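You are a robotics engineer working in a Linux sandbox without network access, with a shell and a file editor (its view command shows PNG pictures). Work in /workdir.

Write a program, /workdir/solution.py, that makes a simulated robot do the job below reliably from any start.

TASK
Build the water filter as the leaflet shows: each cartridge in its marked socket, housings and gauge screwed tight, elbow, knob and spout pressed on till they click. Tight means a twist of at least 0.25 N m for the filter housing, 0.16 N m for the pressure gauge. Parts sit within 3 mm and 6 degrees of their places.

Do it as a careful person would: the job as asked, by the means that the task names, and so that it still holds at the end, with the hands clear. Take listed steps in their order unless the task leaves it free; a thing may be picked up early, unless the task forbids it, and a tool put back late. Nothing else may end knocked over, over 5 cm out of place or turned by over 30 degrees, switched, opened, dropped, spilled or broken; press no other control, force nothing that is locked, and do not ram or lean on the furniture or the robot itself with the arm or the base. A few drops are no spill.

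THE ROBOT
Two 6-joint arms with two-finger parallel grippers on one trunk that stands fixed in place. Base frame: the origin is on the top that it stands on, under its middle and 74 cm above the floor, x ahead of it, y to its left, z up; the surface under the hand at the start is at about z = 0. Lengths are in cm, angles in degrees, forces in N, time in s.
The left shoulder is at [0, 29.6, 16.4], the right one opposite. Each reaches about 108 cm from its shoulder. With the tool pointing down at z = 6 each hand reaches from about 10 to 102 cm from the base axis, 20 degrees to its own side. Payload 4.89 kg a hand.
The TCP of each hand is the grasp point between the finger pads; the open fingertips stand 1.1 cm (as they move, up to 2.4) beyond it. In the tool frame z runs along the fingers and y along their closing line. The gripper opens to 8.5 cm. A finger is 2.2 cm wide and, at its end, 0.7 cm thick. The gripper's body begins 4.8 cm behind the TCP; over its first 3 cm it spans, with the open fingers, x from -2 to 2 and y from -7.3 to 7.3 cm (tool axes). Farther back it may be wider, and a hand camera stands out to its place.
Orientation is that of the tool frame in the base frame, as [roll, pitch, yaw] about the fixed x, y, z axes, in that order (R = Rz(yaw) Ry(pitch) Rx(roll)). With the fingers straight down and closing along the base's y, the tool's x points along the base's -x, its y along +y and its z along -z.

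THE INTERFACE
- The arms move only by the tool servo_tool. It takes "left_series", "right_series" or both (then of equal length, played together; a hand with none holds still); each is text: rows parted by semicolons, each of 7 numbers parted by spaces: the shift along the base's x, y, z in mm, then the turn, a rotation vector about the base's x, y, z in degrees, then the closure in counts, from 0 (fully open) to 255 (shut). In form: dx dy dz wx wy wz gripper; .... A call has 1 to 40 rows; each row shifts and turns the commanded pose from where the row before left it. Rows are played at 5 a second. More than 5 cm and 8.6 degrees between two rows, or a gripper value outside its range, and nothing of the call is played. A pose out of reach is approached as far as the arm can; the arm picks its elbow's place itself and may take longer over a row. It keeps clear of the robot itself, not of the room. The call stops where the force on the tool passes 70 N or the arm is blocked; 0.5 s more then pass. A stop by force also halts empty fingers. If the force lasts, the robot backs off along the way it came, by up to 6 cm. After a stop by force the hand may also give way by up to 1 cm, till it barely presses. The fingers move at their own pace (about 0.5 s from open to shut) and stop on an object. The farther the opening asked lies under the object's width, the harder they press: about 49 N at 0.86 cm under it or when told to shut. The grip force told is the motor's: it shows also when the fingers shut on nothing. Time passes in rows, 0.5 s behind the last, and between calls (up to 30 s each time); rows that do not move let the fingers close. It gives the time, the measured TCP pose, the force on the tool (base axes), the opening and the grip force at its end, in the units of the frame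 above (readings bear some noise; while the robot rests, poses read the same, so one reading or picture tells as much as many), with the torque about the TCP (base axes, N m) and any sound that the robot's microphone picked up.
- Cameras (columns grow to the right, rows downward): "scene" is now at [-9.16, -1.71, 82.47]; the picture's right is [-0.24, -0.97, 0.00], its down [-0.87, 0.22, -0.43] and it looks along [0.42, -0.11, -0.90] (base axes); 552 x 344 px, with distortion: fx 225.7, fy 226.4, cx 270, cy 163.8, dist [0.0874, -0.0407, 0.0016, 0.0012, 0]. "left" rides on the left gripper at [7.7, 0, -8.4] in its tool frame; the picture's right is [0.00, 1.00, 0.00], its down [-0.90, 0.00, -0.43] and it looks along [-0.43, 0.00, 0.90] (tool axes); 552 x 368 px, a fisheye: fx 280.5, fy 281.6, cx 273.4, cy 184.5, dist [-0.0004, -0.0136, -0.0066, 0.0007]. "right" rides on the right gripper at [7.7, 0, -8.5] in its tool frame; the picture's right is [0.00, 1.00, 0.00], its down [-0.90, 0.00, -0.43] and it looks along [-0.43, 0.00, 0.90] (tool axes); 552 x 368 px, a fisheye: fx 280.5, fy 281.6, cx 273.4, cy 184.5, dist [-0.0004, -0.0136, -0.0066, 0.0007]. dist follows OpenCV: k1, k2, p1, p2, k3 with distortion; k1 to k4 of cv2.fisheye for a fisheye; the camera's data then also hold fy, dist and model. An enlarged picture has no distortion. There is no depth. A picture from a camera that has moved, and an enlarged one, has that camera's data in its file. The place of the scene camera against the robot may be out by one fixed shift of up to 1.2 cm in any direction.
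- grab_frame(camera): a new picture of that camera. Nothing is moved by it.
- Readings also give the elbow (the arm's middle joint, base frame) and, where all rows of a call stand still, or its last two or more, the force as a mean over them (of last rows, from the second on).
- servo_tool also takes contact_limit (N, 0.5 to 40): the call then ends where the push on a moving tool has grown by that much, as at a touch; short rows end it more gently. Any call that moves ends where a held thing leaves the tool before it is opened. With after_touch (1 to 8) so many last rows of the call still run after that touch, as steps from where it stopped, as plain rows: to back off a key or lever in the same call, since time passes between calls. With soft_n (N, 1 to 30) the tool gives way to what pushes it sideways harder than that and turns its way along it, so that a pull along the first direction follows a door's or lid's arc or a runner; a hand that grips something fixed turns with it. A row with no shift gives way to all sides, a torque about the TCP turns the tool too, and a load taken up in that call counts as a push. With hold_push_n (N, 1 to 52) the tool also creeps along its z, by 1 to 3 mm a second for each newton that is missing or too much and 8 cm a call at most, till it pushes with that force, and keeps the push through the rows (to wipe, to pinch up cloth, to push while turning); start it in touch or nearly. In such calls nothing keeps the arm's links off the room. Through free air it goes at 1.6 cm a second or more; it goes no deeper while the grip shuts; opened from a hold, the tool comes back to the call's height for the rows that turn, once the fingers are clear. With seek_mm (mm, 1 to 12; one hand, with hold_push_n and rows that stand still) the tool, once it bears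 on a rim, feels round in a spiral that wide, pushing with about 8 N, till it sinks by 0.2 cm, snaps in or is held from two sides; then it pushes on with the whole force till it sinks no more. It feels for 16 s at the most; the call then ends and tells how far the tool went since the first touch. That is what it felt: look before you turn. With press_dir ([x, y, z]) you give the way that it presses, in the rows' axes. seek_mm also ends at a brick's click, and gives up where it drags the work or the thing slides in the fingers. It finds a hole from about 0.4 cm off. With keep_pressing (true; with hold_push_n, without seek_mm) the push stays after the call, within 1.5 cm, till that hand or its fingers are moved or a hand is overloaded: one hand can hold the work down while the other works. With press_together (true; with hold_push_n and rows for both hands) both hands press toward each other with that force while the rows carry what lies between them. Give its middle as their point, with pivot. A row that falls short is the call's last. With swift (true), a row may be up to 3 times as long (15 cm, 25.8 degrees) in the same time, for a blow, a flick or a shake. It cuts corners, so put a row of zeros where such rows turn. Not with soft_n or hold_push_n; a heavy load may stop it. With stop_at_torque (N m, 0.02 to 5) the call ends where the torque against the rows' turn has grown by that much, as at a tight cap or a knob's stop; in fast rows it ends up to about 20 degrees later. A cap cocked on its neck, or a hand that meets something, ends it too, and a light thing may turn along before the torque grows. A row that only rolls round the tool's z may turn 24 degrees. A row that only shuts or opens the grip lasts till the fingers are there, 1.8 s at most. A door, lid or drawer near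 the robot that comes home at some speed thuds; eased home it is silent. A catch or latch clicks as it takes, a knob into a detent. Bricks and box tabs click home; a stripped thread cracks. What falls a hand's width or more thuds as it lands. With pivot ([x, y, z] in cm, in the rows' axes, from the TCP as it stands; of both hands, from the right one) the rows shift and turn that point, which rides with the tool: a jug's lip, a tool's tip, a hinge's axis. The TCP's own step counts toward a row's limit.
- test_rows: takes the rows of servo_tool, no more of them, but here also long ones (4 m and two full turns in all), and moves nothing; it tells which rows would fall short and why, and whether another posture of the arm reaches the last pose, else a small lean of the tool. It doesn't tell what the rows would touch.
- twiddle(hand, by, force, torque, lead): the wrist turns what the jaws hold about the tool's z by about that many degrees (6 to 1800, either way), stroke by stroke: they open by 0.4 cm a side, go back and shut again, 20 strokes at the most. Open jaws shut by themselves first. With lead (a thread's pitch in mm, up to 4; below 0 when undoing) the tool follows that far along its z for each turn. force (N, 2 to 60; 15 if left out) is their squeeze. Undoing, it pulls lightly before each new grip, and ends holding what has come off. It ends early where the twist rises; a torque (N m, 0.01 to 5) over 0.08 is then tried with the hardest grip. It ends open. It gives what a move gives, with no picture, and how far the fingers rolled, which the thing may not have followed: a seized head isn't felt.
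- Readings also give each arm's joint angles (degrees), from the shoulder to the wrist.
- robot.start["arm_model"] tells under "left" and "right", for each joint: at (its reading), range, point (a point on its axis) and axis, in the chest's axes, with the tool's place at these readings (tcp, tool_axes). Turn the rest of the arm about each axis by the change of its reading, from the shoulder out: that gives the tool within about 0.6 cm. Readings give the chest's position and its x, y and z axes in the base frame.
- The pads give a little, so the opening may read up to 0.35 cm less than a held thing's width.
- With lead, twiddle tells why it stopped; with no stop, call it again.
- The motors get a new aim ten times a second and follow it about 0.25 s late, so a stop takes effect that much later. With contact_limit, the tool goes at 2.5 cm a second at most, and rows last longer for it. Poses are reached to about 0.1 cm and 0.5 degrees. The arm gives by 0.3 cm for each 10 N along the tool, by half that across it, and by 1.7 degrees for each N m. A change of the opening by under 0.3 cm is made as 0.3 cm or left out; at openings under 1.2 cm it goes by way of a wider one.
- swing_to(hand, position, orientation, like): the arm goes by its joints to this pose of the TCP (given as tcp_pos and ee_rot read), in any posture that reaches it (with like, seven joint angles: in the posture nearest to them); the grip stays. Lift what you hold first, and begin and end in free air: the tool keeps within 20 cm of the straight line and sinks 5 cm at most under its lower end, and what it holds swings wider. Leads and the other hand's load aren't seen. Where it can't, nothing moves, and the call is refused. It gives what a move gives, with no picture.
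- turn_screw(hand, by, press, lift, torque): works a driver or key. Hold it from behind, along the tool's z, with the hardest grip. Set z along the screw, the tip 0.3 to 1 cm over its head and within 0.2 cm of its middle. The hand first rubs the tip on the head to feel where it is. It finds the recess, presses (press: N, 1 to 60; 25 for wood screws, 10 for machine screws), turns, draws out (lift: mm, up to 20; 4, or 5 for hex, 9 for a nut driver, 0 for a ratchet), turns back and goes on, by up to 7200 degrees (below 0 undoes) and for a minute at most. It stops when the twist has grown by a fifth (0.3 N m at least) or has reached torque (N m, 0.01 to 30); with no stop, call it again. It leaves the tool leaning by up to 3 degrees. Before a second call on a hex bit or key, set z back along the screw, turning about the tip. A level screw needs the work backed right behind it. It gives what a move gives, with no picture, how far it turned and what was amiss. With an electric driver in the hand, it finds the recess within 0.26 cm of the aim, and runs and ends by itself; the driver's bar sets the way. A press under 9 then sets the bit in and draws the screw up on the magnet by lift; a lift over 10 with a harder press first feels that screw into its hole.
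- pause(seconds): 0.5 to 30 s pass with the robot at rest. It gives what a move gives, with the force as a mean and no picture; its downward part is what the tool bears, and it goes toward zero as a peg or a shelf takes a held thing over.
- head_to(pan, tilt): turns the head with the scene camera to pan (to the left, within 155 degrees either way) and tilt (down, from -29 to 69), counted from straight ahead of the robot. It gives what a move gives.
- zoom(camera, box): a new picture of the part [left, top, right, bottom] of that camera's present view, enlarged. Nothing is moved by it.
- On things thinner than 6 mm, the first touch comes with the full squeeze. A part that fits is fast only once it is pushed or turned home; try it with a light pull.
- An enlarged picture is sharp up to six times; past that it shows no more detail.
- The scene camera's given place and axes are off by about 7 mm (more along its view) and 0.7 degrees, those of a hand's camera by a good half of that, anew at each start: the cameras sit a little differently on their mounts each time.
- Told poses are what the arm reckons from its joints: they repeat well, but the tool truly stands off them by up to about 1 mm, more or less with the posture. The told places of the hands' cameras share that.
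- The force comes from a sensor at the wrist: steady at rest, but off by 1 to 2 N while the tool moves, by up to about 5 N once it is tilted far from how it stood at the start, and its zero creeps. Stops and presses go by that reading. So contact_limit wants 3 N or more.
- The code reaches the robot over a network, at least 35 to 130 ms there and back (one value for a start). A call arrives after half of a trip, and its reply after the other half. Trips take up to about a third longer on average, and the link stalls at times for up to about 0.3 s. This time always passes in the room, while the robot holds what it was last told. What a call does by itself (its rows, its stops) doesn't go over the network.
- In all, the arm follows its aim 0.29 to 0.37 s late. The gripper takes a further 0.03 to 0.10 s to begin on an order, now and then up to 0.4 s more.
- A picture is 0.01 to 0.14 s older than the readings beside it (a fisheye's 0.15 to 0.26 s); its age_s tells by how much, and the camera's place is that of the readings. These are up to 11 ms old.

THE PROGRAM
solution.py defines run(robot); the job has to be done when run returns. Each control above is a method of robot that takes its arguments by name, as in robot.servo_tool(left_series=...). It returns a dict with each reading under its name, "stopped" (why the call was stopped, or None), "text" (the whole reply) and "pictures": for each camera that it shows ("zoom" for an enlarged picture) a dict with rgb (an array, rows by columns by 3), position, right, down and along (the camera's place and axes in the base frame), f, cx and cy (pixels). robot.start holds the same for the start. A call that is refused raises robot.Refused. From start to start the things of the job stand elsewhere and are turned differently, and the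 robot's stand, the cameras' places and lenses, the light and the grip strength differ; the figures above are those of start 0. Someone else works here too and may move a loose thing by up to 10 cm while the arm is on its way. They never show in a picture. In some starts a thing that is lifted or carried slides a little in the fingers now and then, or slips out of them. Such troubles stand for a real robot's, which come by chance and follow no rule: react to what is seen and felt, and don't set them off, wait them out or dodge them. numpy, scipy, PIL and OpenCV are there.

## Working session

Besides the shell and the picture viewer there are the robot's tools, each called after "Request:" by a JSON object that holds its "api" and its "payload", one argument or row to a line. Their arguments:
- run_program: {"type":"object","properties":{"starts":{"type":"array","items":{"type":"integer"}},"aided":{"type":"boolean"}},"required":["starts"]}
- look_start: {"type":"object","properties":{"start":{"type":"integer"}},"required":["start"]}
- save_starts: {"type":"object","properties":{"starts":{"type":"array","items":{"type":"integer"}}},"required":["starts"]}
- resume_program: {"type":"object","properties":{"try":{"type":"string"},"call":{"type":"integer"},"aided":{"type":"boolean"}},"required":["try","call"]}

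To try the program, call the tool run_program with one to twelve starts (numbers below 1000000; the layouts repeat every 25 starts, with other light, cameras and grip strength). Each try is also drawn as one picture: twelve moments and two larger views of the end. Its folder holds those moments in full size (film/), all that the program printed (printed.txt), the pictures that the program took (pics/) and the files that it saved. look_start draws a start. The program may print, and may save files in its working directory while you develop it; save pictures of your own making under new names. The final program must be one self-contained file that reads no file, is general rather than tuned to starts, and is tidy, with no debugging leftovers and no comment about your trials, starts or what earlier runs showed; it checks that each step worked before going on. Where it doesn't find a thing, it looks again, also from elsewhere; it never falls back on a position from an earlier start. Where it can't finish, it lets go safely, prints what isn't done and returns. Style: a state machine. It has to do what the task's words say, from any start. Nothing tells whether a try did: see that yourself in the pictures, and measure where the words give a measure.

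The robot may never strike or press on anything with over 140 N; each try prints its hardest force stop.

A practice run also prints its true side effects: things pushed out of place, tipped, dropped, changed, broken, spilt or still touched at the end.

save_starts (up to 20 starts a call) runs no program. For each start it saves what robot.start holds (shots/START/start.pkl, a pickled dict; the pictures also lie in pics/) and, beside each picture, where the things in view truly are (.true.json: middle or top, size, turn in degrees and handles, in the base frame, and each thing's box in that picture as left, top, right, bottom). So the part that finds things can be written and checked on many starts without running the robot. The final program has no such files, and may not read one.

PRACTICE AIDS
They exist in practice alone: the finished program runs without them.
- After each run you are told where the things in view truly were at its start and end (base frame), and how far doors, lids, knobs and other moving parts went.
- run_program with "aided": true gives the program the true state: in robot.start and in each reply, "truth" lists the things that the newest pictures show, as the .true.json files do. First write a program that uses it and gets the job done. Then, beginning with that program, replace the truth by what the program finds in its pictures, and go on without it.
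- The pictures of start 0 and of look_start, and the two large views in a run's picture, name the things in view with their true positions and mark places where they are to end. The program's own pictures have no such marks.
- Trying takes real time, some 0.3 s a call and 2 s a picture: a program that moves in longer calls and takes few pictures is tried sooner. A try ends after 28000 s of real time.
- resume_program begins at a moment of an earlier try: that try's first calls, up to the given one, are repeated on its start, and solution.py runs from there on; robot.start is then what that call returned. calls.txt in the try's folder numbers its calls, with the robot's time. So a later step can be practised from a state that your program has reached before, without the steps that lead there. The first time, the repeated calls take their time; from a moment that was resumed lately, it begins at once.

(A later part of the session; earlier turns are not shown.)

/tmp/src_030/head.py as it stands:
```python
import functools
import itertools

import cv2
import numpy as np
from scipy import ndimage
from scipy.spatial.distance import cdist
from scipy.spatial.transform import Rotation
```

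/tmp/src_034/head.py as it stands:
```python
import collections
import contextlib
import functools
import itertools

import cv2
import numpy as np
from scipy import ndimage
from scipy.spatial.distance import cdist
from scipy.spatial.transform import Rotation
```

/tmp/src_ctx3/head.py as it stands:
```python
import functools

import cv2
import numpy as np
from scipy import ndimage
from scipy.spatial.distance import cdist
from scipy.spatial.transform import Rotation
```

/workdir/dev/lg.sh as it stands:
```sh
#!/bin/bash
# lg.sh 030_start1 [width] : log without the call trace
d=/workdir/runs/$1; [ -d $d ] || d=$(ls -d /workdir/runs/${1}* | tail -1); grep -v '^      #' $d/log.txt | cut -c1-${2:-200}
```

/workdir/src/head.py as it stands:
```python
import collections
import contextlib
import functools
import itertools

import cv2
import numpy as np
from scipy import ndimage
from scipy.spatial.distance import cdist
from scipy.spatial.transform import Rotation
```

Request:
{"api": "run_program", "payload": {
  "starts": [1,2,9,17,24,3],
  "aided": true
}}

```text
start 1: the program ran to its end; ended at 2215 s after 1093 calls; force stops 0; side effects: none; picture: runs/034_start1/film.png
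truly, at the start (base frame, cm): filter base middle [35.6, 16.1, 2.7], turned -10.0 degrees; rubber gasket middle [21.3, 55.4, 1.8], turned -93.0 degrees; sediment cartridge middle [38.2, 30.9, 5.0], turned 165.0 degrees; rubber gasket middle [20.8, 46.9, 1.8], turned -93.0 degrees; carbon cartridge middle [40.6, 46.0, 5.0], turned 14.0 degrees; rubber gasket middle [20.3, 38.5, 1.8], turned -93.0 degrees; mineral cartridge middle [15.1, 24.3, 5.0], turned 125.0 degrees; mesh strainer middle [36.5, -7.2, 1.3], turned 128.0 degrees; filter housing middle [52.5, -17.4, 2.9], turned 53.0 degrees; filter housing middle [8.8, -16.2, 2.9], turned 84.0 degrees; filter housing middle [20.0, -29.5, 2.8], turned -98.0 degrees; inlet elbow middle [50.1, 0.4, 0.9], turned -151.0 degrees; pressure gauge middle [11.6, 8.4, 1.5], turned -2.0 degrees; tap knob middle [35.3, -18.1, 1.4], turned -128.0 degrees; swan-neck spout middle [40.6, -37.1, 0.7], turned 31.0 degrees; water filter leaflet middle [66.2, 19.3, 13.3], turned -98.0 degrees
truly, at the end (base frame, cm): filter base middle [35.6, 16.0, 2.7], turned -10.0 degrees; rubber gasket middle [44.3, 17.4, 3.2], turned 107.0 degrees; sediment cartridge middle [27.7, 20.2, 8.0], turned 108.0 degrees; carbon cartridge middle [36.1, 18.8, 8.0], turned -172.0 degrees; rubber gasket middle [36.1, 18.8, 3.2], turned -104.0 degrees; mineral cartridge middle [44.2, 17.3, 8.0], turned -50.0 degrees; mesh strainer middle [24.1, 13.5, 4.3], turned 114.0 degrees; filter housing middle [27.8, 20.2, 8.8], turned 170.0 degrees; filter housing middle [36.0, 18.8, 8.8], turned 121.0 degrees; filter housing middle [44.3, 17.3, 8.8], turned 91.0 degrees; inlet elbow middle [23.4, 13.7, 5.9], turned -11.0 degrees; pressure gauge middle [30.7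, 12.4, 5.1], turned 86.0 degrees; tap knob middle [38.9, 11.0, 5.2], turned 164.0 degrees; swan-neck spout middle [47.5, 9.6, 8.8], turned -6.0 degrees; straw pad middle [36.5, -97.9, 7.5], turned 0.0 degrees; straw pad middle [36.5, -102.5, 7.5], turned 0.0 degrees
  in pick #119
setback: the right hand has no proper hold on the gasket
  in inspect #177
setback: the gasket isn't all the way down
  in make_room #206
setback: neither hand can take the gasket
  in make_room #212
setback: neither hand can take the gasket
  in pick #843
setback: the gauge isn't where it was
end #1093 t2215 cpu247 left 0 mem 606

start 2: the program ran to its end; ended at 2865 s after 1433 calls; force stops 0; side effects: none; picture: runs/034_start2/film.png
truly, at the start (base frame, cm): filter base middle [26.1, 1.3, 2.7], turned 5.0 degrees; rubber gasket middle [23.8, 31.3, 1.8], turned -65.0 degrees; sediment cartridge middle [17.6, 47.0, 5.0], turned 127.0 degrees; rubber gasket middle [27.4, 23.6, 1.8], turned -65.0 degrees; carbon cartridge middle [-0.5, 31.9, 5.0], turned -18.0 degrees; rubber gasket middle [31.0, 15.8, 1.8], turned -65.0 degrees; mineral cartridge middle [46.4, 32.6, 5.0], turned -152.0 degrees; mesh strainer middle [27.3, -44.0, 1.3], turned 137.0 degrees; filter housing middle [38.5, -49.8, 2.9], turned 8.0 degrees; filter housing middle [32.3, -23.1, 2.9], turned 164.0 degrees; filter housing middle [47.0, -31.0, 2.9], turned -88.0 degrees; inlet elbow middle [45.1, -1.8, 0.9], turned -140.0 degrees; pressure gauge middle [14.1, -27.7, 1.5], turned -118.0 degrees; tap knob middle [9.6, -11.7, 1.4], turned -63.0 degrees; swan-neck spout middle [2.1, -27.9, 0.7], turned 12.0 degrees
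truly, at the end (base frame, cm): filter base middle [26.0, 1.3, 2.7], turned 5.0 degrees; rubber gasket middle [34.1, 4.9, 3.2], turned 123.0 degrees; sediment cartridge middle [17.4, 3.5, 8.0], turned -24.0 degrees; rubber gasket middle [25.7, 4.1, 3.2], turned 165.0 degrees; carbon cartridge middle [25.9, 4.2, 8.0], turned -161.0 degrees; rubber gasket middle [17.5, 3.5, 3.2], turned 80.0 degrees; mineral cartridge middle [34.2, 4.8, 8.0], turned 50.0 degrees; filter housing middle [34.2, 4.8, 8.8], turned -45.0 degrees; filter housing middle [17.4, 3.4, 8.8], turned 79.0 degrees; filter housing middle [25.8, 4.1, 8.8], turned 136.0 degrees; inlet elbow middle [14.8, -4.0, 5.9], turned 5.0 degrees; pressure gauge middle [22.2, -3.4, 5.1], turned -174.0 degrees; tap knob middle [30.6, -2.7, 5.2], turned -146.0 degrees; swan-neck spout middle [39.2, -1.9, 8.8], turned 7.0 degrees; straw pad middle [31.5, -112.9, 7.5], turned 0.0 degrees
  in locate #208
setback: the sediment isn't where it was
  in locate #351
setback: the mineral isn't where it was
  in locate #396
setback: the carbon isn't where it was
  in locate #518
setback: the gasket isn't where it was
  in inspect #577
setback: the gasket isn't all the way down
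  in carry #1325
setback: the spout slipped out of the right hand
  in aim #1389
setback: the right hand can't get to where it is to be
  in set_aside #1393
setback: there is no place to put down the spout
end #1433 t2865 cpu381 left 0 mem 626

start 9: the program ran to its end; ended at 2270 s after 1106 calls; force stops 0; side effects: none; picture: runs/034_start9/film.png
truly, at the start (base frame, cm): filter base middle [28.0, -6.0, 2.7], turned -160.0 degrees; rubber gasket middle [17.9, 32.2, 1.8], turned -71.0 degrees; sediment cartridge middle [33.3, 44.3, 5.0], turned -23.0 degrees; rubber gasket middle [20.6, 24.1, 1.8], turned -71.0 degrees; carbon cartridge middle [34.8, 22.4, 5.0], turned -93.0 degrees; rubber gasket middle [23.4, 16.1, 1.8], turned -71.0 degrees; mineral cartridge middle [33.8, 12.3, 5.0], turned -156.0 degrees; mesh strainer middle [18.1, -49.5, 1.3], turned 85.0 degrees; filter housing middle [39.4, -26.9, 2.9], turned 89.0 degrees; filter housing middle [56.1, -33.2, 2.9], turned 171.0 degrees; filter housing middle [55.8, -47.6, 2.9], turned -92.0 degrees; inlet elbow middle [40.8, -42.7, 0.9], turned -55.0 degrees; pressure gauge middle [32.0, -22.9, 1.5], turned 11.0 degrees; tap knob middle [48.6, -46.4, 1.4], turned -62.0 degrees; swan-neck spout middle [38.2, -37.6, 0.7], turned 91.0 degrees; water filter leaflet middle [64.7, 4.5, 13.3], turned -71.0 degrees
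truly, at the end (base frame, cm): filter base middle [27.9, -5.9, 2.7], turned -161.0 degrees; rubber gasket middle [20.9, -11.3, 3.2], turned 0.0 degrees; sediment cartridge middle [36.8, -5.9, 8.0], turned -10.0 degrees; carbon cartridge middle [28.9, -8.6, 8.0], turned -115.0 degrees; rubber gasket middle [36.8, -5.7, 3.2], turned -83.0 degrees; mineral cartridge middle [21.0, -11.4, 8.0], turned -25.0 degrees; filter housing middle [36.8, -5.8, 8.8], turned 144.0 degrees; filter housing middle [28.9, -8.6, 8.8], turned -30.0 degrees; filter housing middle [20.9, -11.4, 8.8], turned -47.0 degrees; inlet elbow middle [37.4, 2.1, 5.9], turned -160.0 degrees; pressure gauge middle [30.4, -0.4, 5.1], turned 137.0 degrees; tap knob middle [22.5, -3.2, 5.2], turned 139.0 degrees; swan-neck spout middle [14.3, -5.9, 8.8], turned -163.0 degrees
  in carry #206
setback: the gasket slipped out of the right hand
  in carry #274
setback: the sediment slipped out of the left hand
end #1106 t2270 cpu227 left 0 mem 523

start 17: the program ran to its end; ended at 2372 s after 1232 calls; force stops 0; side effects: none; picture: runs/034_start17/film.png
truly, at the start (base frame, cm): filter base middle [35.5, 13.0, 2.7], turned -90.0 degrees; rubber gasket middle [23.4, 55.3, 1.8], turned -104.0 degrees; sediment cartridge middle [50.6, 36.7, 5.0], turned 175.0 degrees; rubber gasket middle [21.2, 47.0, 1.8], turned -104.0 degrees; carbon cartridge middle [35.0, 30.9, 5.0], turned 176.0 degrees; rubber gasket middle [19.1, 38.8, 1.8], turned -104.0 degrees; mineral cartridge middle [48.8, 15.0, 5.0], turned 89.0 degrees; filter housing middle [18.5, 10.7, 2.9], turned -38.0 degrees; filter housing middle [39.2, -15.4, 2.9], turned 87.0 degrees; filter housing middle [52.7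, -23.0, 2.9], turned -36.0 degrees; inlet elbow middle [14.0, 3.1, 0.9], turned 42.0 degrees; pressure gauge middle [16.3, -26.3, 1.5], turned -107.0 degrees; tap knob middle [32.2, -22.1, 1.4], turned -15.0 degrees; swan-neck spout middle [43.4, -6.6, 0.7], turned -74.0 degrees; water filter leaflet middle [66.3, 7.6, 13.3], turned -100.0 degrees; fittings board middle [25.0, -17.0, 1.2], turned -90.0 degrees
truly, at the end (base frame, cm): filter base middle [35.4, 12.9, 2.7], turned -90.0 degrees; rubber gasket middle [38.3, 4.5, 3.2], turned 165.0 degrees; sediment cartridge middle [38.3, 21.3, 8.0], turned 154.0 degrees; rubber gasket middle [38.2, 13.0, 3.2], turned 122.0 degrees; carbon cartridge middle [38.2, 12.9, 8.0], turned -65.0 degrees; rubber gasket middle [38.1, 21.3, 3.2], turned -132.0 degrees; mineral cartridge middle [38.3, 4.5, 8.0], turned 116.0 degrees; filter housing middle [38.2, 21.3, 8.8], turned 67.0 degrees; filter housing middle [38.2, 12.9, 8.8], turned -140.0 degrees; filter housing middle [38.2, 4.5, 8.8], turned -7.0 degrees; inlet elbow middle [31.0, 24.5, 5.9], turned -90.0 degrees; tap knob middle [31.0, 8.7, 5.2], turned -104.0 degrees; swan-neck spout middle [31.0, 0.1, 8.8], turned -91.0 degrees; straw pad middle [36.5, -97.9, 7.5], turned 0.0 degrees; straw pad middle [36.5, -102.5, 7.5], turned 0.0 degrees; straw pad middle [36.5, -107.1, 7.5], turned 0.0 degrees
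  in pick #160
setback: the right hand has no proper hold on the gasket
  in pass_over #529
setback: the right hand has no proper hold on the housing
  in pass_over #550
setback: the right hand has no proper hold on the housing
  in pass_over #569
setback: the right hand has no proper hold on the housing
  in locate #580
setback: the housing isn't where it was
  in pick #623
setback: the housing isn't where it was
end #1232 t2372 cpu261 left 0 mem 613

start 24: the program ran to its end; ended at 738 s after 307 calls; force stops 0; side effects: none; picture: runs/034_start24/film.png
truly, at the start (base frame, cm): filter base middle [28.8, 8.7, 2.7], turned -88.0 degrees; rubber gasket middle [26.5, 47.5, 1.8], turned -101.0 degrees; sediment cartridge middle [41.8, 17.0, 5.0], turned -151.0 degrees; rubber gasket middle [24.9, 39.1, 1.8], turned -101.0 degrees; carbon cartridge middle [25.4, 56.8, 5.0], turned 140.0 degrees; rubber gasket middle [23.3, 30.8, 1.8], turned -101.0 degrees; mineral cartridge middle [40.5, 41.1, 5.0], turned 83.0 degrees; mesh strainer middle [27.0, -19.6, 1.3], turned -109.0 degrees; filter housing middle [51.0, -19.2, 2.9], turned 23.0 degrees; filter housing middle [37.3, -18.7, 2.9], turned -102.0 degrees; filter housing middle [47.2, -32.6, 2.9], turned 26.0 degrees; inlet elbow middle [42.1, 7.4, 0.9], turned -165.0 degrees; pressure gauge middle [34.1, -30.7, 1.5], turned 156.0 degrees; tap knob middle [13.2, -3.9, 1.4], turned -37.0 degrees; swan-neck spout middle [3.0, -24.5, 0.7], turned 108.0 degrees; water filter leaflet middle [60.0, 18.9, 13.3], turned -90.0 degrees
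truly, at the end (base frame, cm): filter base middle [28.8, 8.7, 2.7], turned -88.0 degrees; rubber gasket middle [26.5, 47.5, 1.8], turned -101.0 degrees; sediment cartridge middle [41.8, 17.0, 5.0], turned -151.0 degrees; rubber gasket middle [2.8, 9.5, 0.3], turned 16.0 degrees; carbon cartridge middle [44.0, -3.9, 5.0], turned 50.0 degrees; rubber gasket middle [31.4, 17.2, 3.5], turned -148.0 degrees; mineral cartridge middle [40.5, 41.1, 5.0], turned 83.0 degrees; mesh strainer middle [27.0, -19.6, 1.3], turned -109.0 degrees; filter housing middle [51.0, -19.2, 2.9], turned 23.0 degrees; filter housing middle [37.3, -18.7, 2.9], turned -102.0 degrees; filter housing middle [47.2, -32.6, 2.9], turned 26.0 degrees; inlet elbow middle [42.1, 7.4, 0.9], turned -165.0 degrees; pressure gauge middle [34.1, -30.7, 1.5], turned 156.0 degrees; tap knob middle [13.2, -3.9, 1.4], turned -37.0 degrees; swan-neck spout middle [3.0, -24.5, 0.7], turned 108.0 degrees; straw pad middle [31.5, -102.9, 7.5], turned 0.0 degrees
  in insert #128
setback: the gasket doesn't go into its seat
  in inspect #179
setback: the gasket isn't all the way down
  in carry #218
setback: the gasket slipped out of the right hand
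  in make_room #253
setback: neither hand can take the gasket
  in make_room #259
setback: neither hand can take the gasket
  in make_room #273
setback: neither hand can take the gasket
  in make_room #279
setback: neither hand can take the gasket
  in make_room #295
setback: neither hand can take the gasket
  in make_room #301
setback: neither hand can take the gasket
  in make_room #306
setback: neither hand can take the gasket
not done: gasket, gasket, sediment, carbon, mineral, housing, housing, housing, strainer, elbow, gauge, knob, spout
end #307 t738 cpu151 left 13 mem 554

start 3: the program ran to its end; ended at 2007 s after 999 calls; force stops 0; side effects: none; picture: runs/034_start3/film.png
truly, at the start (base frame, cm): filter base middle [22.7, -1.9, 2.7], turned 168.0 degrees; rubber gasket middle [22.0, 38.0, 1.8], turned -97.0 degrees; sediment cartridge middle [34.2, 39.2, 5.0], turned 122.0 degrees; rubber gasket middle [20.9, 29.6, 1.8], turned -97.0 degrees; carbon cartridge middle [24.2, 12.1, 5.0], turned 86.0 degrees; rubber gasket middle [19.8, 21.2, 1.8], turned -97.0 degrees; mineral cartridge middle [39.9, 17.3, 5.0], turned 32.0 degrees; mesh strainer middle [25.5, -15.4, 1.3], turned -84.0 degrees; filter housing middle [44.3, -6.6, 2.9], turned -87.0 degrees; filter housing middle [45.6, -27.3, 2.9], turned -10.0 degrees; filter housing middle [31.0, -36.3, 2.9], turned -80.0 degrees; inlet elbow middle [19.4, -30.6, 1.9], turned 140.0 degrees; pressure gauge middle [11.7, -16.7, 1.5], turned -97.0 degrees; tap knob middle [30.3, -21.4, 1.4], turned 63.0 degrees; swan-neck spout middle [39.7, -19.4, 0.7], turned -130.0 degrees; water filter leaflet middle [63.1, -5.5, 13.3], turned -80.0 degrees
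truly, at the end (base frame, cm): filter base middle [22.6, -1.8, 2.7], turned 168.0 degrees; rubber gasket middle [13.8, -2.8, 3.2], turned 80.0 degrees; sediment cartridge middle [30.3, -6.4, 8.0], turned -100.0 degrees; rubber gasket middle [22.0, -4.5, 3.2], turned 55.0 degrees; carbon cartridge middle [22.1, -4.6, 8.0], turned 71.0 degrees; rubber gasket middle [30.2, -6.3, 3.2], turned 76.0 degrees; mineral cartridge middle [13.8, -2.8, 8.0], turned -132.0 degrees; mesh strainer middle [34.1, 0.2, 4.3], turned -55.0 degrees; filter housing middle [30.2, -6.3, 8.8], turned 36.0 degrees; filter housing middle [22.0, -4.6, 8.8], turned -3.0 degrees; filter housing middle [13.8, -2.8, 8.8], turned 121.0 degrees; inlet elbow middle [34.9, 0.0, 5.9], turned 167.0 degrees; pressure gauge middle [27.7, 1.6, 5.1], turned -51.0 degrees; tap knob middle [19.5, 3.4, 5.2], turned 163.0 degrees; swan-neck spout middle [11.0, 5.2, 8.8], turned 167.0 degrees; straw pad middle [31.5, -112.9, 7.5], turned 0.0 degrees
end #999 t2007 cpu211 left 0 mem 530
```

```bash
cd /workdir; dev/lg.sh 034_start24 190 | sed -n '/^NEXT_STEP/,$p' | head -120
```

```text
NEXT_STEP #92 t249 cpu103 gasket
LOCATE #92 t249 cpu103 gasket
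    follow #95 gasket 0.54 views 1 at [23.25 30.79  1.75] moved [-0.02 -0.05 -0.08] [ 0.9  0.8 -0. ] err [-0.05 -0.01 -0.05]
PICK #95 t293 cpu103 gasket
    pick #95 right top lean 0 on True
    follow #100 gasket 0.66 views 1 at [23.31 30.83  1.75] moved [0.06 0.03 0.  ] [ 0.2  0.1 -0. ] err [ 0.01  0.03 -0.05]
    follow #100 gasket 0.69 views 2 at [23.28 30.83  1.78] moved [-0.03 -0.    0.03] [-0.2  0.2  0. ] err [-0.02  0.03 -0.02]
CARRY #106 t327 cpu104 gasket
AIM #108 t336 cpu105 gasket
    anchor #110 0.72 moved [-0.    0.06 -0.  ] [-0.  -0.   0.2] nudges ['[-0.02  0.04 -0.01]', '[0.05 0.   0.09]'] err [ 0.01  0.08 -0.08]
    weigh_up #112 0.63 views 2 in-hand change [ 0.02 -0.07 -0.22] [0.7 0.2 0. ] foot [31.32 17.27 12.63] err [0.02 0.06 0.18]
    anchor #119 0.69 moved [-0.04 -0.02 -0.  ] [-0. -0. -0.] nudges ['[ 0.   -0.    0.01]', '[0.03 0.02 0.11]'] err [-0.04  0.07 -0.09]
    weigh_up #121 0.72 views 2 in-hand change [-0.01 -0.    0.06] [-0.1  2.9  0. ] foot [31.23 17.33  5.35] err [0.02 0.03 0.1 ]
    anchor #124 0.68 moved [-0.02 -0.02 -0.  ] [-0.  -0.  -0.1] nudges ['[-0.01 -0.    0.  ]', '[0.04 0.01 0.12]'] err [-0.05  0.05 -0.09]
    weigh_up #126 0.71 views 2 in-hand change [-0.02 -0.02 -0.07] [-1.2 -2.1  0. ] foot [31.25 17.29  5.51] err [-0.04  0.09  0.16]
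INSERT #127 t352 cpu108 gasket
  !! Setback("the gasket doesn't go into its seat") [('insert', 2111)]
RECOVER #128 t354 cpu108 gasket
    anchor #132 0.62 moved [ 0.1   0.05 -0.  ] [-0.  -0.  -0.2] nudges ['[ 0.   -0.    0.01]'] err [ 0.04  0.1  -0.09]
CARRY #132 t364 cpu109 gasket
AIM #136 t385 cpu110 gasket
    anchor #138 0.65 moved [ 0.   -0.02 -0.  ] [-0.   0.   0.3] nudges ['[-0.05  0.06 -0.05]', '[0.09 0.01 0.07]'] err [ 0.05  0.08 -0.09]
    weigh_up #140 0.69 views 2 in-hand change [-0.01  0.    0.06] [ 0.9 -0.9 -0. ] foot [31.3  17.29 12.35] err [0.1  0.08 0.2 ]
    anchor #144 0.64 moved [-0.01  0.02 -0.  ] [-0.   0.  -0.3] nudges ['[-0.02  0.06 -0.02]', '[0.11 0.01 0.08]'] err [ 0.04  0.1  -0.09]
    weigh_up #146 0.67 views 2 in-hand change [0.   0.01 0.  ] [0.  0.4 0. ] foot [31.29 17.26  5.41] err [0.09 0.07 0.16]
INSERT #149 t396 cpu113 gasket
STRIP_DOWN #152 t401 cpu113 gasket
    lift_off #158 high 0.69
    lift_off #162 high -0.40
    lift_off #169 high 0.57
    lift_off #175 high -0.43
INSPECT #175 t448 cpu113 gasket
    anchor #178 0.75 moved [-0.05 -0.15  0.  ] [ 0. -0.  0.] nudges ['[-0.02  0.   -0.01]'] err [-0.01 -0.05 -0.09]
    seating #179 gasket 0.58 views 1 off [0.11 0.07 0.8 ] err [-0.14 -0.15 -0.69]
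  !! Setback("the gasket isn't all the way down") [('inspect', 2262)]
RECOVER #179 t452 cpu114 gasket
    anchor #182 0.72 moved [-0.07  0.06  0.  ] [-0.  -0.   0.2] nudges ['[-0.   -0.   -0.02]'] err [-0.09  0.01 -0.09]
INSPECT #182 t465 cpu115 gasket
    anchor #186 0.59 moved [ 0.09 -0.    0.  ] [0.  0.  0.1] nudges ['[-0.01  0.02 -0.02]'] err [ 0.01  0.01 -0.09]
    seating #187 gasket 0.59 views 1 off [0.11 0.06 0.67] err [-0.15 -0.08 -0.68]
STRIP_DOWN #187 t478 cpu116 gasket
    lift_off #191 high 0.50
    lift_off #195 high -0.36
    lift_off #199 high 0.03
INSPECT #199 t505 cpu116 gasket
    anchor #202 0.78 moved [ 0.05 -0.05  0.  ] [0. 0. 0.] nudges ['[-0.01  0.01  0.  ]'] err [ 0.05 -0.04 -0.09]
    seating #203 gasket 0.54 views 1 off [0.04 0.08 0.03] err [-0.11 -0.03 -0.28]
TICK_OFF #203 t508 cpu117 gasket
NEXT_STEP #204 t510 cpu117 gasket
LOCATE #204 t510 cpu117 gasket
    follow #206 gasket 0.65 views 1 at [24.85 39.24  1.75] moved [ 0.04  0.   -0.17] [-1.  -6.1  0.1] err [-0.05  0.14 -0.05]
PICK #206 t515 cpu117 gasket
    pick #206 right top lean 0 on True
    follow #211 gasket 0.66 views 1 at [24.89 39.19  1.76] moved [ 0.04 -0.05  0.01] [ 0.5  0.1 -0. ] err [-0.01  0.09 -0.04]
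    follow #211 gasket 0.69 views 2 at [24.87 39.21  1.73] moved [-0.03  0.01 -0.03] [-0.   0.1  0. ] err [-0.03  0.11 -0.07]
CARRY #217 t544 cpu118 gasket
  !! Setback('the gasket slipped out of the right hand') [('carry', 2047), ('approach', 952), ('travel', 930), ('play', 687)]
RECOVER #218 t548 cpu119 gasket
    forget #221 gasket [33.55 20.55 13.7 ] err [ 2.15  3.35 10.2 ]
NEXT_STEP #221 t552 cpu119 gasket
SEARCH #221 t552 cpu119 gasket
    find gasket ['0.16 [22. 30.  1.]', '0.15 [24.  29.2  3.4]', '0.12 [47.9 17.5  1.8]', '0.12 [24.6 32.5  1.8]'] 0s
    find gasket ['0.36 [27.1 46.1  2.8]', '0.29 [26.9 46.8  2.2]', '0.28 [27.5 45.1  3.6]', '0.17 [23.9 29.7  0.7]'] 1s
    follow #232 gasket 0.62 views 1 at [26.4  47.69  1.75] moved [-0.69  1.64 -1.05] [6.9 0.7 0. ] err [-0.1   0.19 -0.05]
NEXT_STEP #232 t582 cpu123 gasket
LOCATE #232 t582 cpu123 gasket
    follow #234 gasket 0.66 views 1 at [26.44 47.77  1.75] moved [ 0.05  0.16 -0.03] [-0.3  1.4 -0. ] err [-0.06  0.27 -0.05]
PICK #234 t584 cpu123 gasket
    pick #234 None
MAKE_ROOM #234 t584 cpu124 gasket
    pick #234 None
    pick #234 left top lean 0 on False
LOCATE #234 t584 cpu126 gasket
    follow #236 carbon 0.63 views 1 at [25.38 57.    5.02] moved [-0.03  0.09  0.01] [-0.1  0.2 -0. ] err [-0.02  0.2   0.02]
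PICK #236 t588 cpu126 gasket
    pick #236 left top lean 0 on False
    follow #240 carbon 0.73 views 1 at [25.39 56.96  5.01] moved [ 0.02 -0.03 -0.01] [ 0.1 -0.1  0. ] err [-0.01  0.16  0.01]
    follow #240 carbon 0.76 views 2 at [25.39 56.97  5.  ] moved [-0.01 -0.   -0.01] [-0.1  0.1 -0. ] err [-0.01  0.17 -0.  ]
SET_ASIDE #246 t608 cpu129 gasket
NEXT_STEP #251 t624 cpu129 gasket
LOCATE #251 t624 cpu129 gasket
    follow #253 gasket 0.70 views 1 at [26.32 47.65  1.75] moved [-0.08 -0.04  0.  ] [-0.  -0.1  0. ] err [-0.18  0.15 -0.05]
PICK #253 t628 cpu129 gasket
    pick #253 None
MAKE_ROOM #253 t628 cpu130 gasket
    pick #253 None
  !! Setback('neither hand can take the gasket') [('make_room', 1974)]
RECOVER #253 t628 cpu130 gasket
    forget #253 gasket [26.32 47.65  1.75] err [-0.18  0.15 -0.05]
NEXT_STEP #253 t628 cpu130 gasket
SEARCH #253 t628 cpu130 gasket
    find gasket ['0.51 [26.4 47.6  2. ]', '0.50 [26.3 47.6  1.7]', '0.11 [26.2 42.7  2. ]', '0.10 [26.2 42.4  2.8]'] 0s
    follow #257 gasket 0.59 views 1 at [26.37 47.58  1.75] moved [ 0.03 -0.04 -0.24] [ 2.7 -3.5 -0. ] err [-0.13  0.08 -0.05]
NEXT_STEP #257 t637 cpu132 gasket
LOCATE #257 t637 cpu132 gasket
    follow #259 gasket 0.53 views 1 at [26.31 47.53  1.75] moved [-0.05 -0.05 -0.  ] [-0.  -0.1 -0. ] err [-0.19  0.03 -0.05]
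PICK #259 t639 cpu132 gasket
    pick #259 None
MAKE_ROOM #259 t639 cpu132 gasket
    pick #259 None
  !! Setback('neither hand can take the gasket') [('make_room', 1974)]
RECOVER #259 t639 cpu133 gasket
    forget #259 gasket [26.31 47.53  1.75] err [-0.19  0.03 -0.05]
NEXT_STEP #259 t639 cpu133 gasket
SEARCH #259 t639 cpu133 gasket
    find gasket ['0.31 [26.2 48.   3.1]', '0.11 [26.2 42.6  1.9]', '0.10 [26.1 42.5  2.8]', '0.08 [24.6 42.7  2.9]'] 0s
    follow #263 gasket 0.38 views 1 at [26.18 48.02  3.15] moved [0. 0. 0.] [0. 0. 0.] err [-0.32  0.52  1.35]
    find gasket ['0.57 [26.4 47.6  1.9]', '0.15 [24.4 42.9  0.8]', '0.15 [26.3 42.4  1.1]', '0.13 [24.3 42.8  1.2]'] 1s
    follow #271 gasket 0.59 views 1 at [26.42 47.64  1.75] moved [ 0.07  0.01 -0.16] [ 1.2 -3.3  0. ] err [-0.08  0.14 -0.05]
NEXT_STEP #271 t664 cpu137 gasket
LOCATE #271 t664 cpu137 gasket
    follow #273 gasket 0.60 views 1 at [26.43 47.62  1.74] moved [ 0.01 -0.01 -0.  ] [ 0. -0.  0.] err [-0.07  0.12 -0.06]
PICK #273 t666 cpu137 gasket
    pick #273 None
MAKE_ROOM #273 t666 cpu138 gasket
    pick #273 None
  !! Setback('neither hand can take the gasket') [('make_room', 1974)]
RECOVER #273 t666 cpu138 gasket
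    forget #273 gasket [26.43 47.62  1.74] err [-0.07  0.12 -0.06]
NEXT_STEP #273 t666 cpu138 gasket
```

View /workdir/runs/034_start24/film.png

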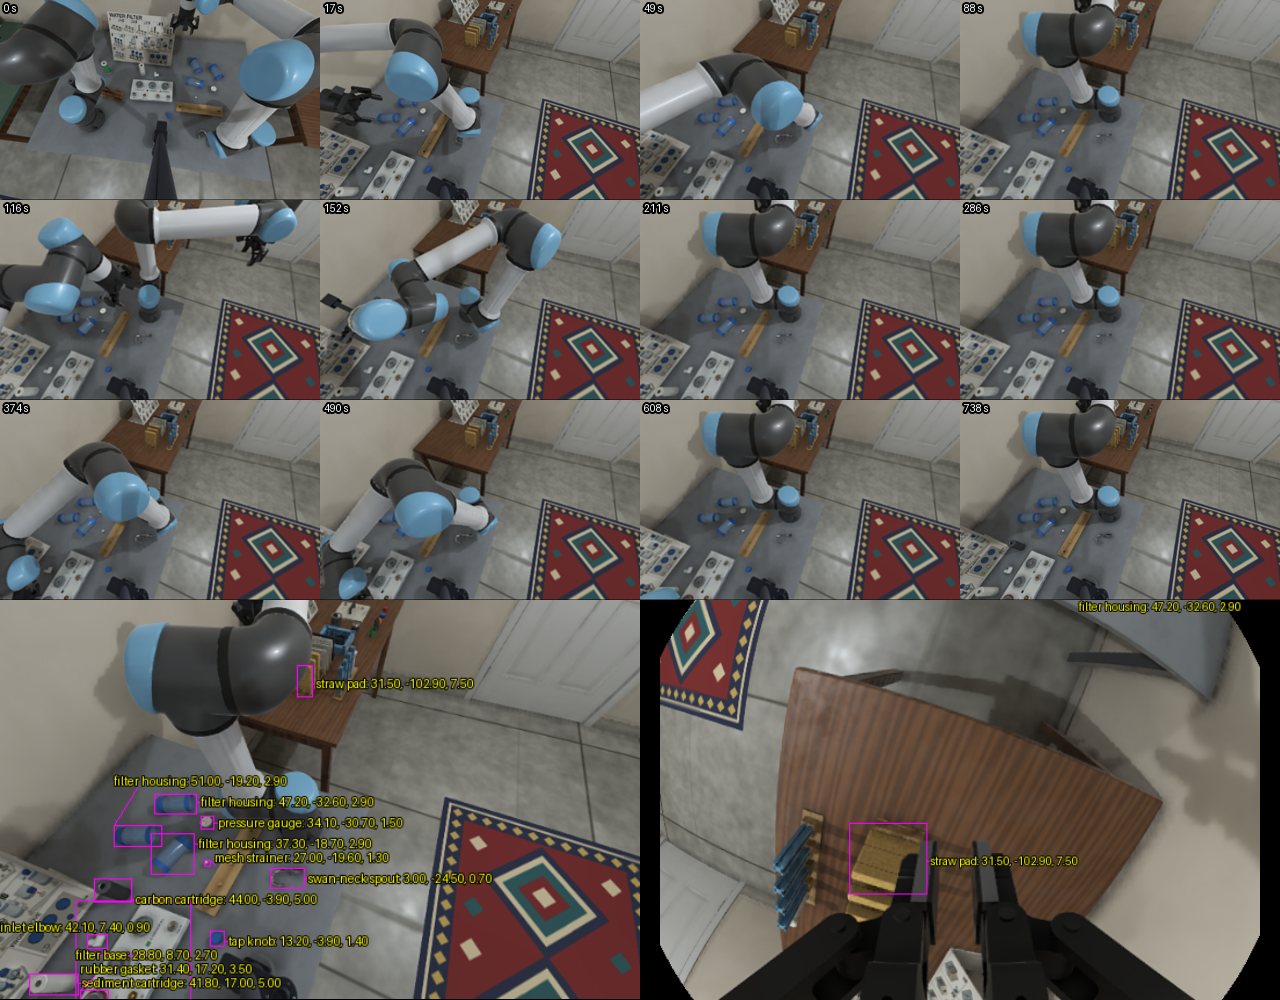

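```bash
cd /workdir; dev/lg.sh 034_start24 190 | sed -n '1,/^NEXT_STEP/p' | cut -c1-170; grep -E '^ +#(12[6-9]|1[45][0-9]|16[0-9]|17[0-5]|18[7-9]|19[0-9]|21[2-8]) ' runs/034_start24/log.txt | cut -c7-200
```

```text
CHECK_SHOULDERS #0 t0 cpu1 gasket
    find housing ['0.08 [27.2 52.5  2.8]', '0.08 [25.2 47.2  4.3]', '0.07 [31.9 45.6  3.3]', '0.07 [19.1 47.3  6. ]'] 1s
    find mineral ['0.17 [25.1 57.7  5.5]', '0.14 [25.3 57.2  4.6]', '0.09 [28.7 55.7  4.1]'] 0s
    find carbon ['0.56 [25.2 57.2  4.6]', '0.52 [25.1 57.5  5.1]', '0.20 [25.1 55.8  5.9]'] 0s
    follow #7 carbon 0.51 views 1 at [25.15 57.28  5.  ] moved [ 0.01 -0.12  0.4 ] [-2.  -0.2  0. ] err [-0.25  0.48 -0.  ]
    find sediment ['0.17 [ 3.1 53.4  6.2]', '0.16 [ 9.2 60.1  5.2]', '0.16 [ 7.1 57.5  5.8]'] 0s
    find housing ['0.10 [11.2 26.6  3.1]', '0.09 [11.2 24.2  2.6]', '0.08 [19.7 27.8  2.9]', '0.07 [14.1 31.7  3.7]'] 1s
    find mineral ['0.15 [-10.5  40.1   4.9]', '0.13 [-10.5  43.4   5.3]', '0.13 [-10.7  20.3   4.7]'] 0s
    find carbon ['0.15 [17.6 26.5  3.9]', '0.13 [-10.5  34.5   5. ]', '0.13 [-10.6  32.6   5.6]'] 0s
    find sediment ['0.25 [-10.5  64.2   4.7]', '0.25 [-10.5  63.6   5.5]', '0.22 [-10.6  28.7   5. ]'] 0s
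    find housing ['0.17 [  3.3 -24.4   3.4]', '0.15 [  0.7 -22.3   2.1]', '0.15 [  2.4 -24.8   2.6]', '0.11 [  4.9 -23.8   5.2]'] 1s
    find mineral ['0.17 [  7.  -23.5   5.6]', '0.14 [ 19.6 -62.2   4.7]', '0.14 [  7.6 -26.2   4.3]'] 0s
    find carbon ['0.18 [ 11.  -22.5   5.6]', '0.16 [  6.4 -24.    5.5]', '0.16 [ 10.1 -22.8   4.3]'] 0s
    find sediment ['0.31 [ 17.4 -58.5   5.2]', '0.31 [  5.4 -24.    4.4]', '0.29 [  6.  -23.7   5.3]'] 0s
    follow #14 sediment 0.31 views 1 at [ 17.38 -58.5    5.16] moved [0. 0. 0.] [0. 0. 0.] err [-24.42 -75.5    0.16]
    follow #15 sediment 0.28 views 1 at [  5.43 -24.02   4.41] moved [0. 0. 0.] [0. 0. 0.] err [-36.37 -41.02  -0.59]
    follow #16 sediment 0.26 views 1 at [  5.98 -23.74   5.33] moved [0. 0. 0.] [0. 0. 0.] err [-35.82 -40.74   0.33]
    follow #17 sediment 0.25 views 1 at [ 15.91 -62.34   4.95] moved [0. 0. 0.] [0. 0. 0.] err [-25.89 -79.34  -0.05]
    find housing ['0.11 [ -9.9 -52.2   3. ]', '0.11 [-11.  -52.3   2.9]', '0.11 [ -8.5 -52.6   2.3]', '0.08 [ -8.7 -52.3   2.8]'] 0s
    find mineral ['0.15 [-12.2 -28.6   4.3]', '0.13 [-12.  -38.4   5. ]', '0.13 [-12.1 -49.8   4.8]'] 0s
    find carbon ['0.12 [-12.1 -49.7   4.8]', '0.11 [-12.  -25.5   4.9]', '0.11 [-12.1 -27.8   4.5]'] 0s
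    find sediment ['0.26 [-12.1 -49.6   4.8]', '0.25 [-12.1 -50.4   3.4]', '0.21 [-12.1 -47.1   5.2]'] 0s
    follow #18 sediment 0.28 views 1 at [-12.09 -49.58   4.79] moved [0. 0. 0.] [0. 0. 0.] err [-53.89 -66.58  -0.21]
SURVEY #18 t17 cpu9 gasket
    find base ['0.64 [28.9  9.   2.6]', '0.41 [28.8  9.1  2.6]', '0.38 [29.2  0.6  2.6]'] 9s
    find leaflet ['0.37 [59.5 18.6 13.2]', '0.27 [59.7 28.1 13.2]', '0.25 [60.4  9.8 13.2]'] 2s
    calibrate #78 left 0.79 error [ 0.61  0.1  -0.47] [ 0.3 -0.1  0.6] base [28.78  8.78  2.61]
    calibrate #90 right 0.83 error [-0.   -0.    0.35] [-0.4 -0.1  0.3] base [28.81  8.73  2.62]
    find leaflet ['0.46 [60.1 19.  13.3]', '0.32 [60.1 14.6 13.2]', '0.29 [60.2 27.7 13.2]'] 2s
    find board ['0.78 [ 20.  -21.8   1.2]', '0.78 [ 20.  -21.8   1.2]', '0.58 [ 19.9 -19.5   1.2]'] 7s
    find rest ['0.59 [24.8 39.3  0.8]', '0.58 [24.8 39.   0.8]', '0.55 [ 19.9 -23.8   1.8]'] 7s
    find gasket ['0.58 [24.8 39.2  1.9]', '0.56 [23.3 30.8  1.8]', '0.56 [26.4 47.6  1.8]', '0.19 [ 19.8 -81.7   0.9]', '0.18 [ 59.5 -82.2  -0.6]'] 2s
    find housing ['0.74 [ 37.3 -18.5   3. ]', '0.71 [ 47.2 -32.4   3. ]', '0.69 [ 51.  -19.1   3. ]', '0.62 [ 37.5 -17.5   3. ]', '0.58 [ 46.3 -32.9   3. ]'] 10s
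    find mineral ['0.73 [40.4 41.2  5. ]', '0.51 [41.7 17.1  5.1]', '0.38 [30.9 16.7  7.9]'] 2s
    find carbon ['0.77 [25.4 56.9  5. ]', '0.43 [30.7 16.2  9.5]', '0.30 [  4.8 -23.9   5.9]'] 1s
    find sediment ['0.71 [41.8 17.1  5.1]', '0.38 [31.  16.5  8.7]', '0.32 [ 34.4 -30.6   5.2]'] 2s
    find gauge ['0.69 [ 34.1 -30.6   1.5]', '0.50 [41.9  7.5  0.4]', '0.34 [  5.9 -23.5   1.5]'] 2s
    find knob ['0.67 [13.1 -3.8  1.5]', '0.21 [ 50.3 -28.9   2.4]', '0.18 [ 47.4 -21.6   1.4]'] 2s
    find elbow ['0.60 [42.1  7.6  1.1]', '0.42 [41.5  7.4  1.2]', '0.34 [29.3  0.3  3. ]'] 13s
    find spout ['0.64 [  2.9 -24.3   1.3]', '0.41 [29.8 18.9  4. ]', '0.40 [25.8 20.8  3.9]'] 11s
    find strainer ['0.64 [ 26.8 -19.4   1.6]', '0.48 [21.9 12.3  1.7]', '0.47 [27.2 19.6  4.2]'] 2s
NEXT_STEP #92 t249 cpu103 gasket
#127 r n2 [30.7, 14.6, 7.19] [-179.4, 0.8, -12.7] F [0.6, 0.2, 0.3] T [-0.03, 0.1, 0.03] g 0.69 50.5 
#128 r n20 contac=3.5 [30.68, 14.62, 6.84] [-179.4, 0.8, -12.7] F [0.3, -0.2, 0.8] T [0.04, 0.02, 0.01] g 0.69 50.1 ['stopped in row 6 (right hand): touch the tool got']
#129 r n7 contac=8 [30.68, 14.58, 8.86] [-179.4, 0.8, -12.7] F [0.6, -0.5, -0.1] T [0.07, 0.1, -0.02] g 0.69 49.9 
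#141 r n1 [29.04, 15.82, 14.54] [179.9, -0.1, -57.8] F [0.5, -0.6, -0.2] T [0.08, 0.09, 0.0] g 0.69 50.4 
#142 r n14 contac=5.0 [29.04, 15.82, 7.64] [179.9, -0.1, -57.8] F [0.2, -0.5, 0.3] T [0.04, 0.04, 0.01] g 0.69 50.4 
#147 r n2 [29.03, 15.81, 7.32] [179.9, 0.4, -57.8] F [0.8, -0.3, 0.0] T [0.03, 0.12, 0.02] g 0.69 50.1 
#148 r n2 [29.14, 15.86, 7.3] [180.0, 0.4, -57.8] F [0.2, -0.4, -0.2] T [0.07, 0.05, 0.01] g 0.69 50.4 
#149 r n2 [29.14, 15.87, 7.39] [180.0, 0.4, -57.8] F [0.1, 0.2, 0.2] T [-0.02, 0.02, 0.01] g 0.69 50.5 
#150 r n20 contac=3.5 [29.13, 15.88, 6.81] [180.0, 0.4, -57.8] F [0.4, -0.4, 0.6] T [0.07, 0.06, 0.01] g 0.69 50.2 ['stopped in row 7 (right hand): touch the tool got']
#151 r n1 [29.11, 15.87, 6.81] [180.0, 0.4, -57.8] F [0.1, -0.2, -0.1] T [0.03, 0.02, 0.0] g 1.68 0.0 
#152 r n3 [29.11, 15.84, 9.6] [180.0, 0.4, -57.8] F [0.6, -0.1, -0.3] T [0.01, 0.09, -0.01] g 1.68 0.0 
#153 r n1 [29.11, 15.85, 9.6] [180.0, 0.4, -57.8] F [0.9, -0.1, 0.0] T [0.02, 0.13, 0.0] g 5.28 0.1 
#154 l n27 [34.08, 80.04, 37.99] [179.8, -0.1, -110.6] F [-0.2, 0.0, -0.7] T [0.0, -0.05, 0.0] g 8.53 0.0 
#155 r n12 [31.37, 17.24, 7.76] [179.9, -0.2, -135.1] F [0.7, -0.5, 0.3] T [0.04, 0.11, 0.0] g 5.28 0.0 
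#156 r n2 [31.32, 17.34, 7.71] [179.9, -0.2, -135.0] F [0.9, -0.5, 0.0] T [0.08, 0.13, 0.02] g 5.28 0.0 
#157 r n13 contac=12 [31.27, 17.46, 6.23] [179.8, -0.1, -135.0] F [-1.5, 1.6, 1.0] T [0.03, 0.09, 0.03] g 5.08 1.7 ['stopped in row 12 (right hand): touch the tool got']
#158 r n3 [31.39, 17.16, 8.77] [179.9, 0.0, -135.0] F [0.3, 0.0, -0.4] T [-0.02, 0.04, -0.02] g 5.36 0.0 
#159 r n1 [31.38, 17.17, 8.77] [179.9, 0.0, -135.0] F [0.4, -0.2, -0.7] T [0.02, 0.05, -0.01] g 5.75 0.0 
#160 r n2 [31.34, 17.27, 7.73] [179.9, -0.1, -135.0] F [0.5, -0.1, 0.5] T [0.02, 0.09, 0.0] g 5.75 0.1 
#161 r n13 contac=12 [31.35, 17.25, 5.14] [179.9, 0.0, -135.0] F [0.5, 0.3, 1.0] T [-0.05, 0.09, 0.02] g 5.75 0.3 
#162 r n3 [31.3, 17.31, 8.04] [179.9, 0.0, -135.0] F [0.6, -0.3, -0.3] T [0.05, 0.11, 0.0] g 5.75 0.1 
#163 r n1 [31.29, 17.32, 8.05] [179.9, 0.0, -135.0] F [0.3, -0.2, -0.4] T [0.03, 0.05, 0.01] g 5.28 0.2 
#164 r n14 [31.31, 17.23, 7.71] [179.9, 0.2, -45.2] F [0.0, 0.1, 0.5] T [-0.02, 0.02, -0.01] g 5.28 0.0 
#165 r n2 [31.31, 17.24, 7.69] [179.9, 0.2, -45.3] F [0.4, 0.0, 0.2] T [0.01, 0.07, 0.0] g 5.28 0.2 
#166 r n2 [31.27, 17.3, 7.71] [179.9, 0.2, -45.3] F [0.6, -0.2, 0.5] T [0.02, 0.11, 0.0] g 5.28 0.1 
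#167 r n2 [31.35, 17.31, 7.74] [179.9, 0.2, -45.3] F [0.3, 0.1, 0.2] T [-0.02, 0.07, 0.01] g 5.28 0.1 
#168 r n14 contac=12 [31.44, 17.39, 6.11] [180.0, 0.2, -45.2] F [2.1, 1.0, 1.0] T [0.06, 0.09, 0.01] g 5.28 0.8 ['stopped in row 13 (right hand): touch the tool got']
#169 r n3 [31.24, 17.21, 8.64] [180.0, 0.2, -45.3] F [0.5, 0.0, 0.0] T [-0.01, 0.08, -0.02] g 5.28 0.0 
#170 r n1 [31.25, 17.22, 8.64] [179.8, -0.3, -45.3] F [0.6, -0.1, -0.3] T [0.0, 0.1, -0.02] g 5.75 0.0 
#171 r n2 [31.36, 17.25, 7.74] [179.7, -0.3, -45.3] F [0.7, -0.1, 0.7] T [0.03, 0.1, 0.0] g 5.75 0.0 
#172 r n2 [31.26, 17.28, 7.76] [179.8, -0.3, -45.3] F [-0.1, -0.3, 0.3] T [0.04, 0.02, 0.01] g 5.75 0.0 
#173 r n2 [31.33, 17.32, 7.74] [179.8, -0.3, -45.3] F [0.6, -0.3, 0.0] T [0.06, 0.09, 0.01] g 5.75 0.0 
#174 r n14 contac=12 [31.34, 17.33, 5.11] [179.8, -0.3, -45.3] F [0.4, 0.1, 0.6] T [-0.03, 0.1, 0.0] g 5.75 0.4 
#175 r n3 [31.34, 17.3, 7.96] [179.8, -0.3, -45.3] F [0.8, -0.1, -0.1] T [0.0, 0.11, -0.02] g 5.75 0.1 
#188 r n1 [36.04, 10.91, 15.7] [147.9, 2.2, -151.4] F [0.7, 0.6, -0.7] T [0.04, 0.18, 0.09] g 5.28 0.0 
#189 r n9 [31.27, 17.22, 7.71] [179.9, 0.2, 164.9] F [0.4, -0.2, 0.5] T [0.01, 0.06, -0.01] g 5.28 0.1 
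#190 r n13 contac=12 [31.32, 17.32, 6.04] [180.0, 0.0, 164.9] F [0.4, -0.6, 1.0] T [0.08, 0.1, -0.02] g 5.28 0.0 ['stopped in row 13 (right hand): touch the tool got']
#191 r n3 [31.19, 17.15, 8.55] [180.0, 0.0, 164.9] F [1.0, 0.5, 0.0] T [-0.08, 0.16, -0.02] g 5.28 0.0 
#192 r n1 [31.18, 17.16, 8.55] [180.0, 0.0, 165.0] F [0.8, -0.1, 0.3] T [0.0, 0.12, -0.02] g 5.75 0.0 
#193 r n2 [31.27, 17.2, 7.71] [180.0, 0.0, 164.9] F [0.4, -0.2, 0.8] T [0.04, 0.05, 0.01] g 5.75 0.0 
#194 r n13 contac=12 [31.28, 17.26, 5.18] [179.9, 0.0, 165.0] F [0.9, 1.6, 1.4] T [-0.01, 0.08, 0.03] g 5.8 0.9 
#195 r n3 [31.25, 17.2, 8.03] [179.9, 0.0, 164.9] F [0.4, -0.1, 0.2] T [0.0, 0.05, -0.02] g 5.75 0.2 
#196 r n1 [31.24, 17.19, 8.0] [180.0, 0.0, 165.0] F [0.3, -0.4, 0.2] T [0.03, 0.04, -0.02] g 5.28 0.0 
#197 r n13 [31.25, 17.18, 7.74] [179.9, 0.0, -105.0] F [0.6, -0.1, 0.3] T [-0.01, 0.08, -0.01] g 5.28 0.0 
#198 r n13 contac=12 [31.14, 17.23, 5.57] [-179.8, 0.2, -105.0] F [-1.5, 2.2, 1.6] T [0.09, -0.03, 0.04] g 5.17 1.1 ['stopped in row 13 (right hand): touch the tool got']
#199 r n3 [31.26, 17.14, 7.98] [179.7, -0.2, -105.1] F [0.7, -0.4, 0.4] T [0.06, 0.1, -0.02] g 5.12 0.0 
#212 r n4 [24.19, 36.67, 7.42] [179.8, 0.2, -14.7] F [0.6, 0.2, 0.6] T [-0.03, 0.11, 0.0] g 1.64 0.1 
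#213 r n7 contac=4 [24.22, 36.71, 4.99] [179.8, 0.2, -14.7] F [0.6, 0.0, 0.6] T [-0.01, 0.1, 0.0] g 1.64 0.1 
#214 r n14 contac=3.5 [24.22, 36.68, 3.91] [179.8, 0.1, -14.7] F [0.3, -0.5, 0.6] T [0.01, 0.06, 0.01] g 1.64 0.1 ['stopped in row 14 (right hand): touch the tool got']
#215 r n1 [24.22, 36.68, 3.91] [179.8, 0.1, -14.7] F [0.6, -0.5, 0.2] T [0.06, 0.11, 0.0] g 0.69 51.2 
#216 r n6 contac=7 [24.19, 36.67, 5.87] [179.8, 0.1, -14.7] F [0.3, -0.7, -0.6] T [0.11, 0.07, -0.01] g 0.69 51.2 
#217 r n6 [24.2, 36.7, 14.86] [179.8, 0.1, -14.7] F [-0.1, -0.2, 0.0] T [0.03, -0.01, -0.01] g 0.69 51.5 
#218 r n27 [31.55, 22.21, 15.89] [179.9, 0.0, -129.9] F [0.8, -0.5, -0.3] T [0.06, 0.13, 0.01] g 0.41 0.1 ['stopped in row 17 (right hand): the held thing left the tool; the commanded pose is no
```

```bash
cd /workdir; cat dev/off.py; for s in 1 2 9 17 3; do echo == $s; grep -E "lift_off|seating" runs/034_start$s/log.txt | head -24 | sed 's/lift_off #[0-9]* high//; s/seating #[0-9]* gasket/\nS/' | tr -d '\n' | tr -s ' ' | cut -c1-700; echo; done
```

```text
import sys,glob
for f in ['/workdir/src/head.py']+sorted(glob.glob('/workdir/src/[a-i]_*.py'))+['/workdir/dev/w.py']: exec(compile(open(f).read(),f,'exec'))
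LOG=sys.stdout
class Fake:
    n=0; Refused=KeyError
    def __init__(s): s.start=pickle.load(open('/workdir/shots/13/start.pkl','rb'))
def snapshot(*a): pass
def J(folder,call,name): return restore(folder,call,name,Fake())
src=open('/workdir/dev/load.py').read(); exec(src[src.index('def mont'):src.index('def table_colour')])
== 1
 1.06 -0.38 0.17 S 0.56 views 1 off [-0.07 0.01 0.43] err [ 0.04 0.02 -0.46] S 0.57 views 1 off [-0. 0.02 0.38] err [-0.03 0.07 -0.46] 0.18 0.02 S 0.60 views 1 off [-0.03 0.04 0.09] err [ 0.05 0.03 -0.06] -0.05 -0.08 S 0.56 views 1 off [0.01 0.06 0.13] err [-0.04 -0.03 -0.07] -0.03 -0.05 S 0.55 views 1 off [0.03 0.09 0.06] err [-0.13 0. -0.07] 0.02 0.01 -0.04 0.03 0.03 -0.00 -0.04 -0.08 0.01 0.02

== 2
 -0.10 -0.10 S 0.50 views 1 off [0.01 0.05 0.04] err [ 0.19 -0.19 -0.07] -0.10 -0.10 S 0.58 views 1 off [ 0.02 -0.05 0.04] err [-0.09 -0.05 -0.07] -0.01 0.39 -0.19 S 0.56 views 1 off [ 0.02 -0.03 0.41] err [-0.07 -0.19 -0.47] S 0.51 views 1 off [-0.07 0. 0.38] err [-0.13 -0.27 -0.48] -0.08 -0.08 S 0.50 views 1 off [0.06 0.03 0.1 ] err [-0.04 -0.21 -0.08] -0.05 -0.01 -0.01 0.01 0.02 0.03 -0.04 -0.08 -0.00 0.02

== 9
 -0.07 -0.07 S 0.65 views 1 off [0.08 0.03 0.08] err [-0.1 0.13 -0.08] 0.01 0.03 S 0.49 views 1 off [ 0.03 0.04 -0.02] err [ 0.15 0.1 -0.08] -0.04 -0.04 S 0.57 views 1 off [0.02 0.03 0.07] err [-0.01 0.04 -0.09] -0.04 -0.02 -0.02 -0.02 0.00 0.00 0.01 -0.04 0.07 0.06 -0.26

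== 17
 -0.13 -0.14 S 0.65 views 1 off [-0.06 -0.07 0.01] err [ 0.01 0.19 -0.08] -0.08 -0.11 S 0.59 views 1 off [0.05 0.05 0.16] err [-0.11 -0.07 -0.1 ] 0.02 0.05 S 0.65 views 1 off [ 0.09 -0.02 0.08] err [-0.25 -0.05 -0.1 ] 0.00 0.04 0.05 -0.06 0.07 0.07 -0.11 -0.14 -0.02 -0.03 -0.19

== 3
 0.07 0.04 S 0.65 views 1 off [-0.02 0.01 0.01] err [ 0.03 -0. -0.09] 0.03 0.01 S 0.67 views 1 off [0.04 0.03 0.02] err [-0.06 -0.08 -0.1 ] -0.05 0.00 S 0.63 views 1 off [0. 0.03 0.11] err [-0.06 -0.01 -0.1 ] 0.01 -0.00 0.01 0.05 0.02 0.04 -0.03 -0.08 0.03 0.04 -0.26
```

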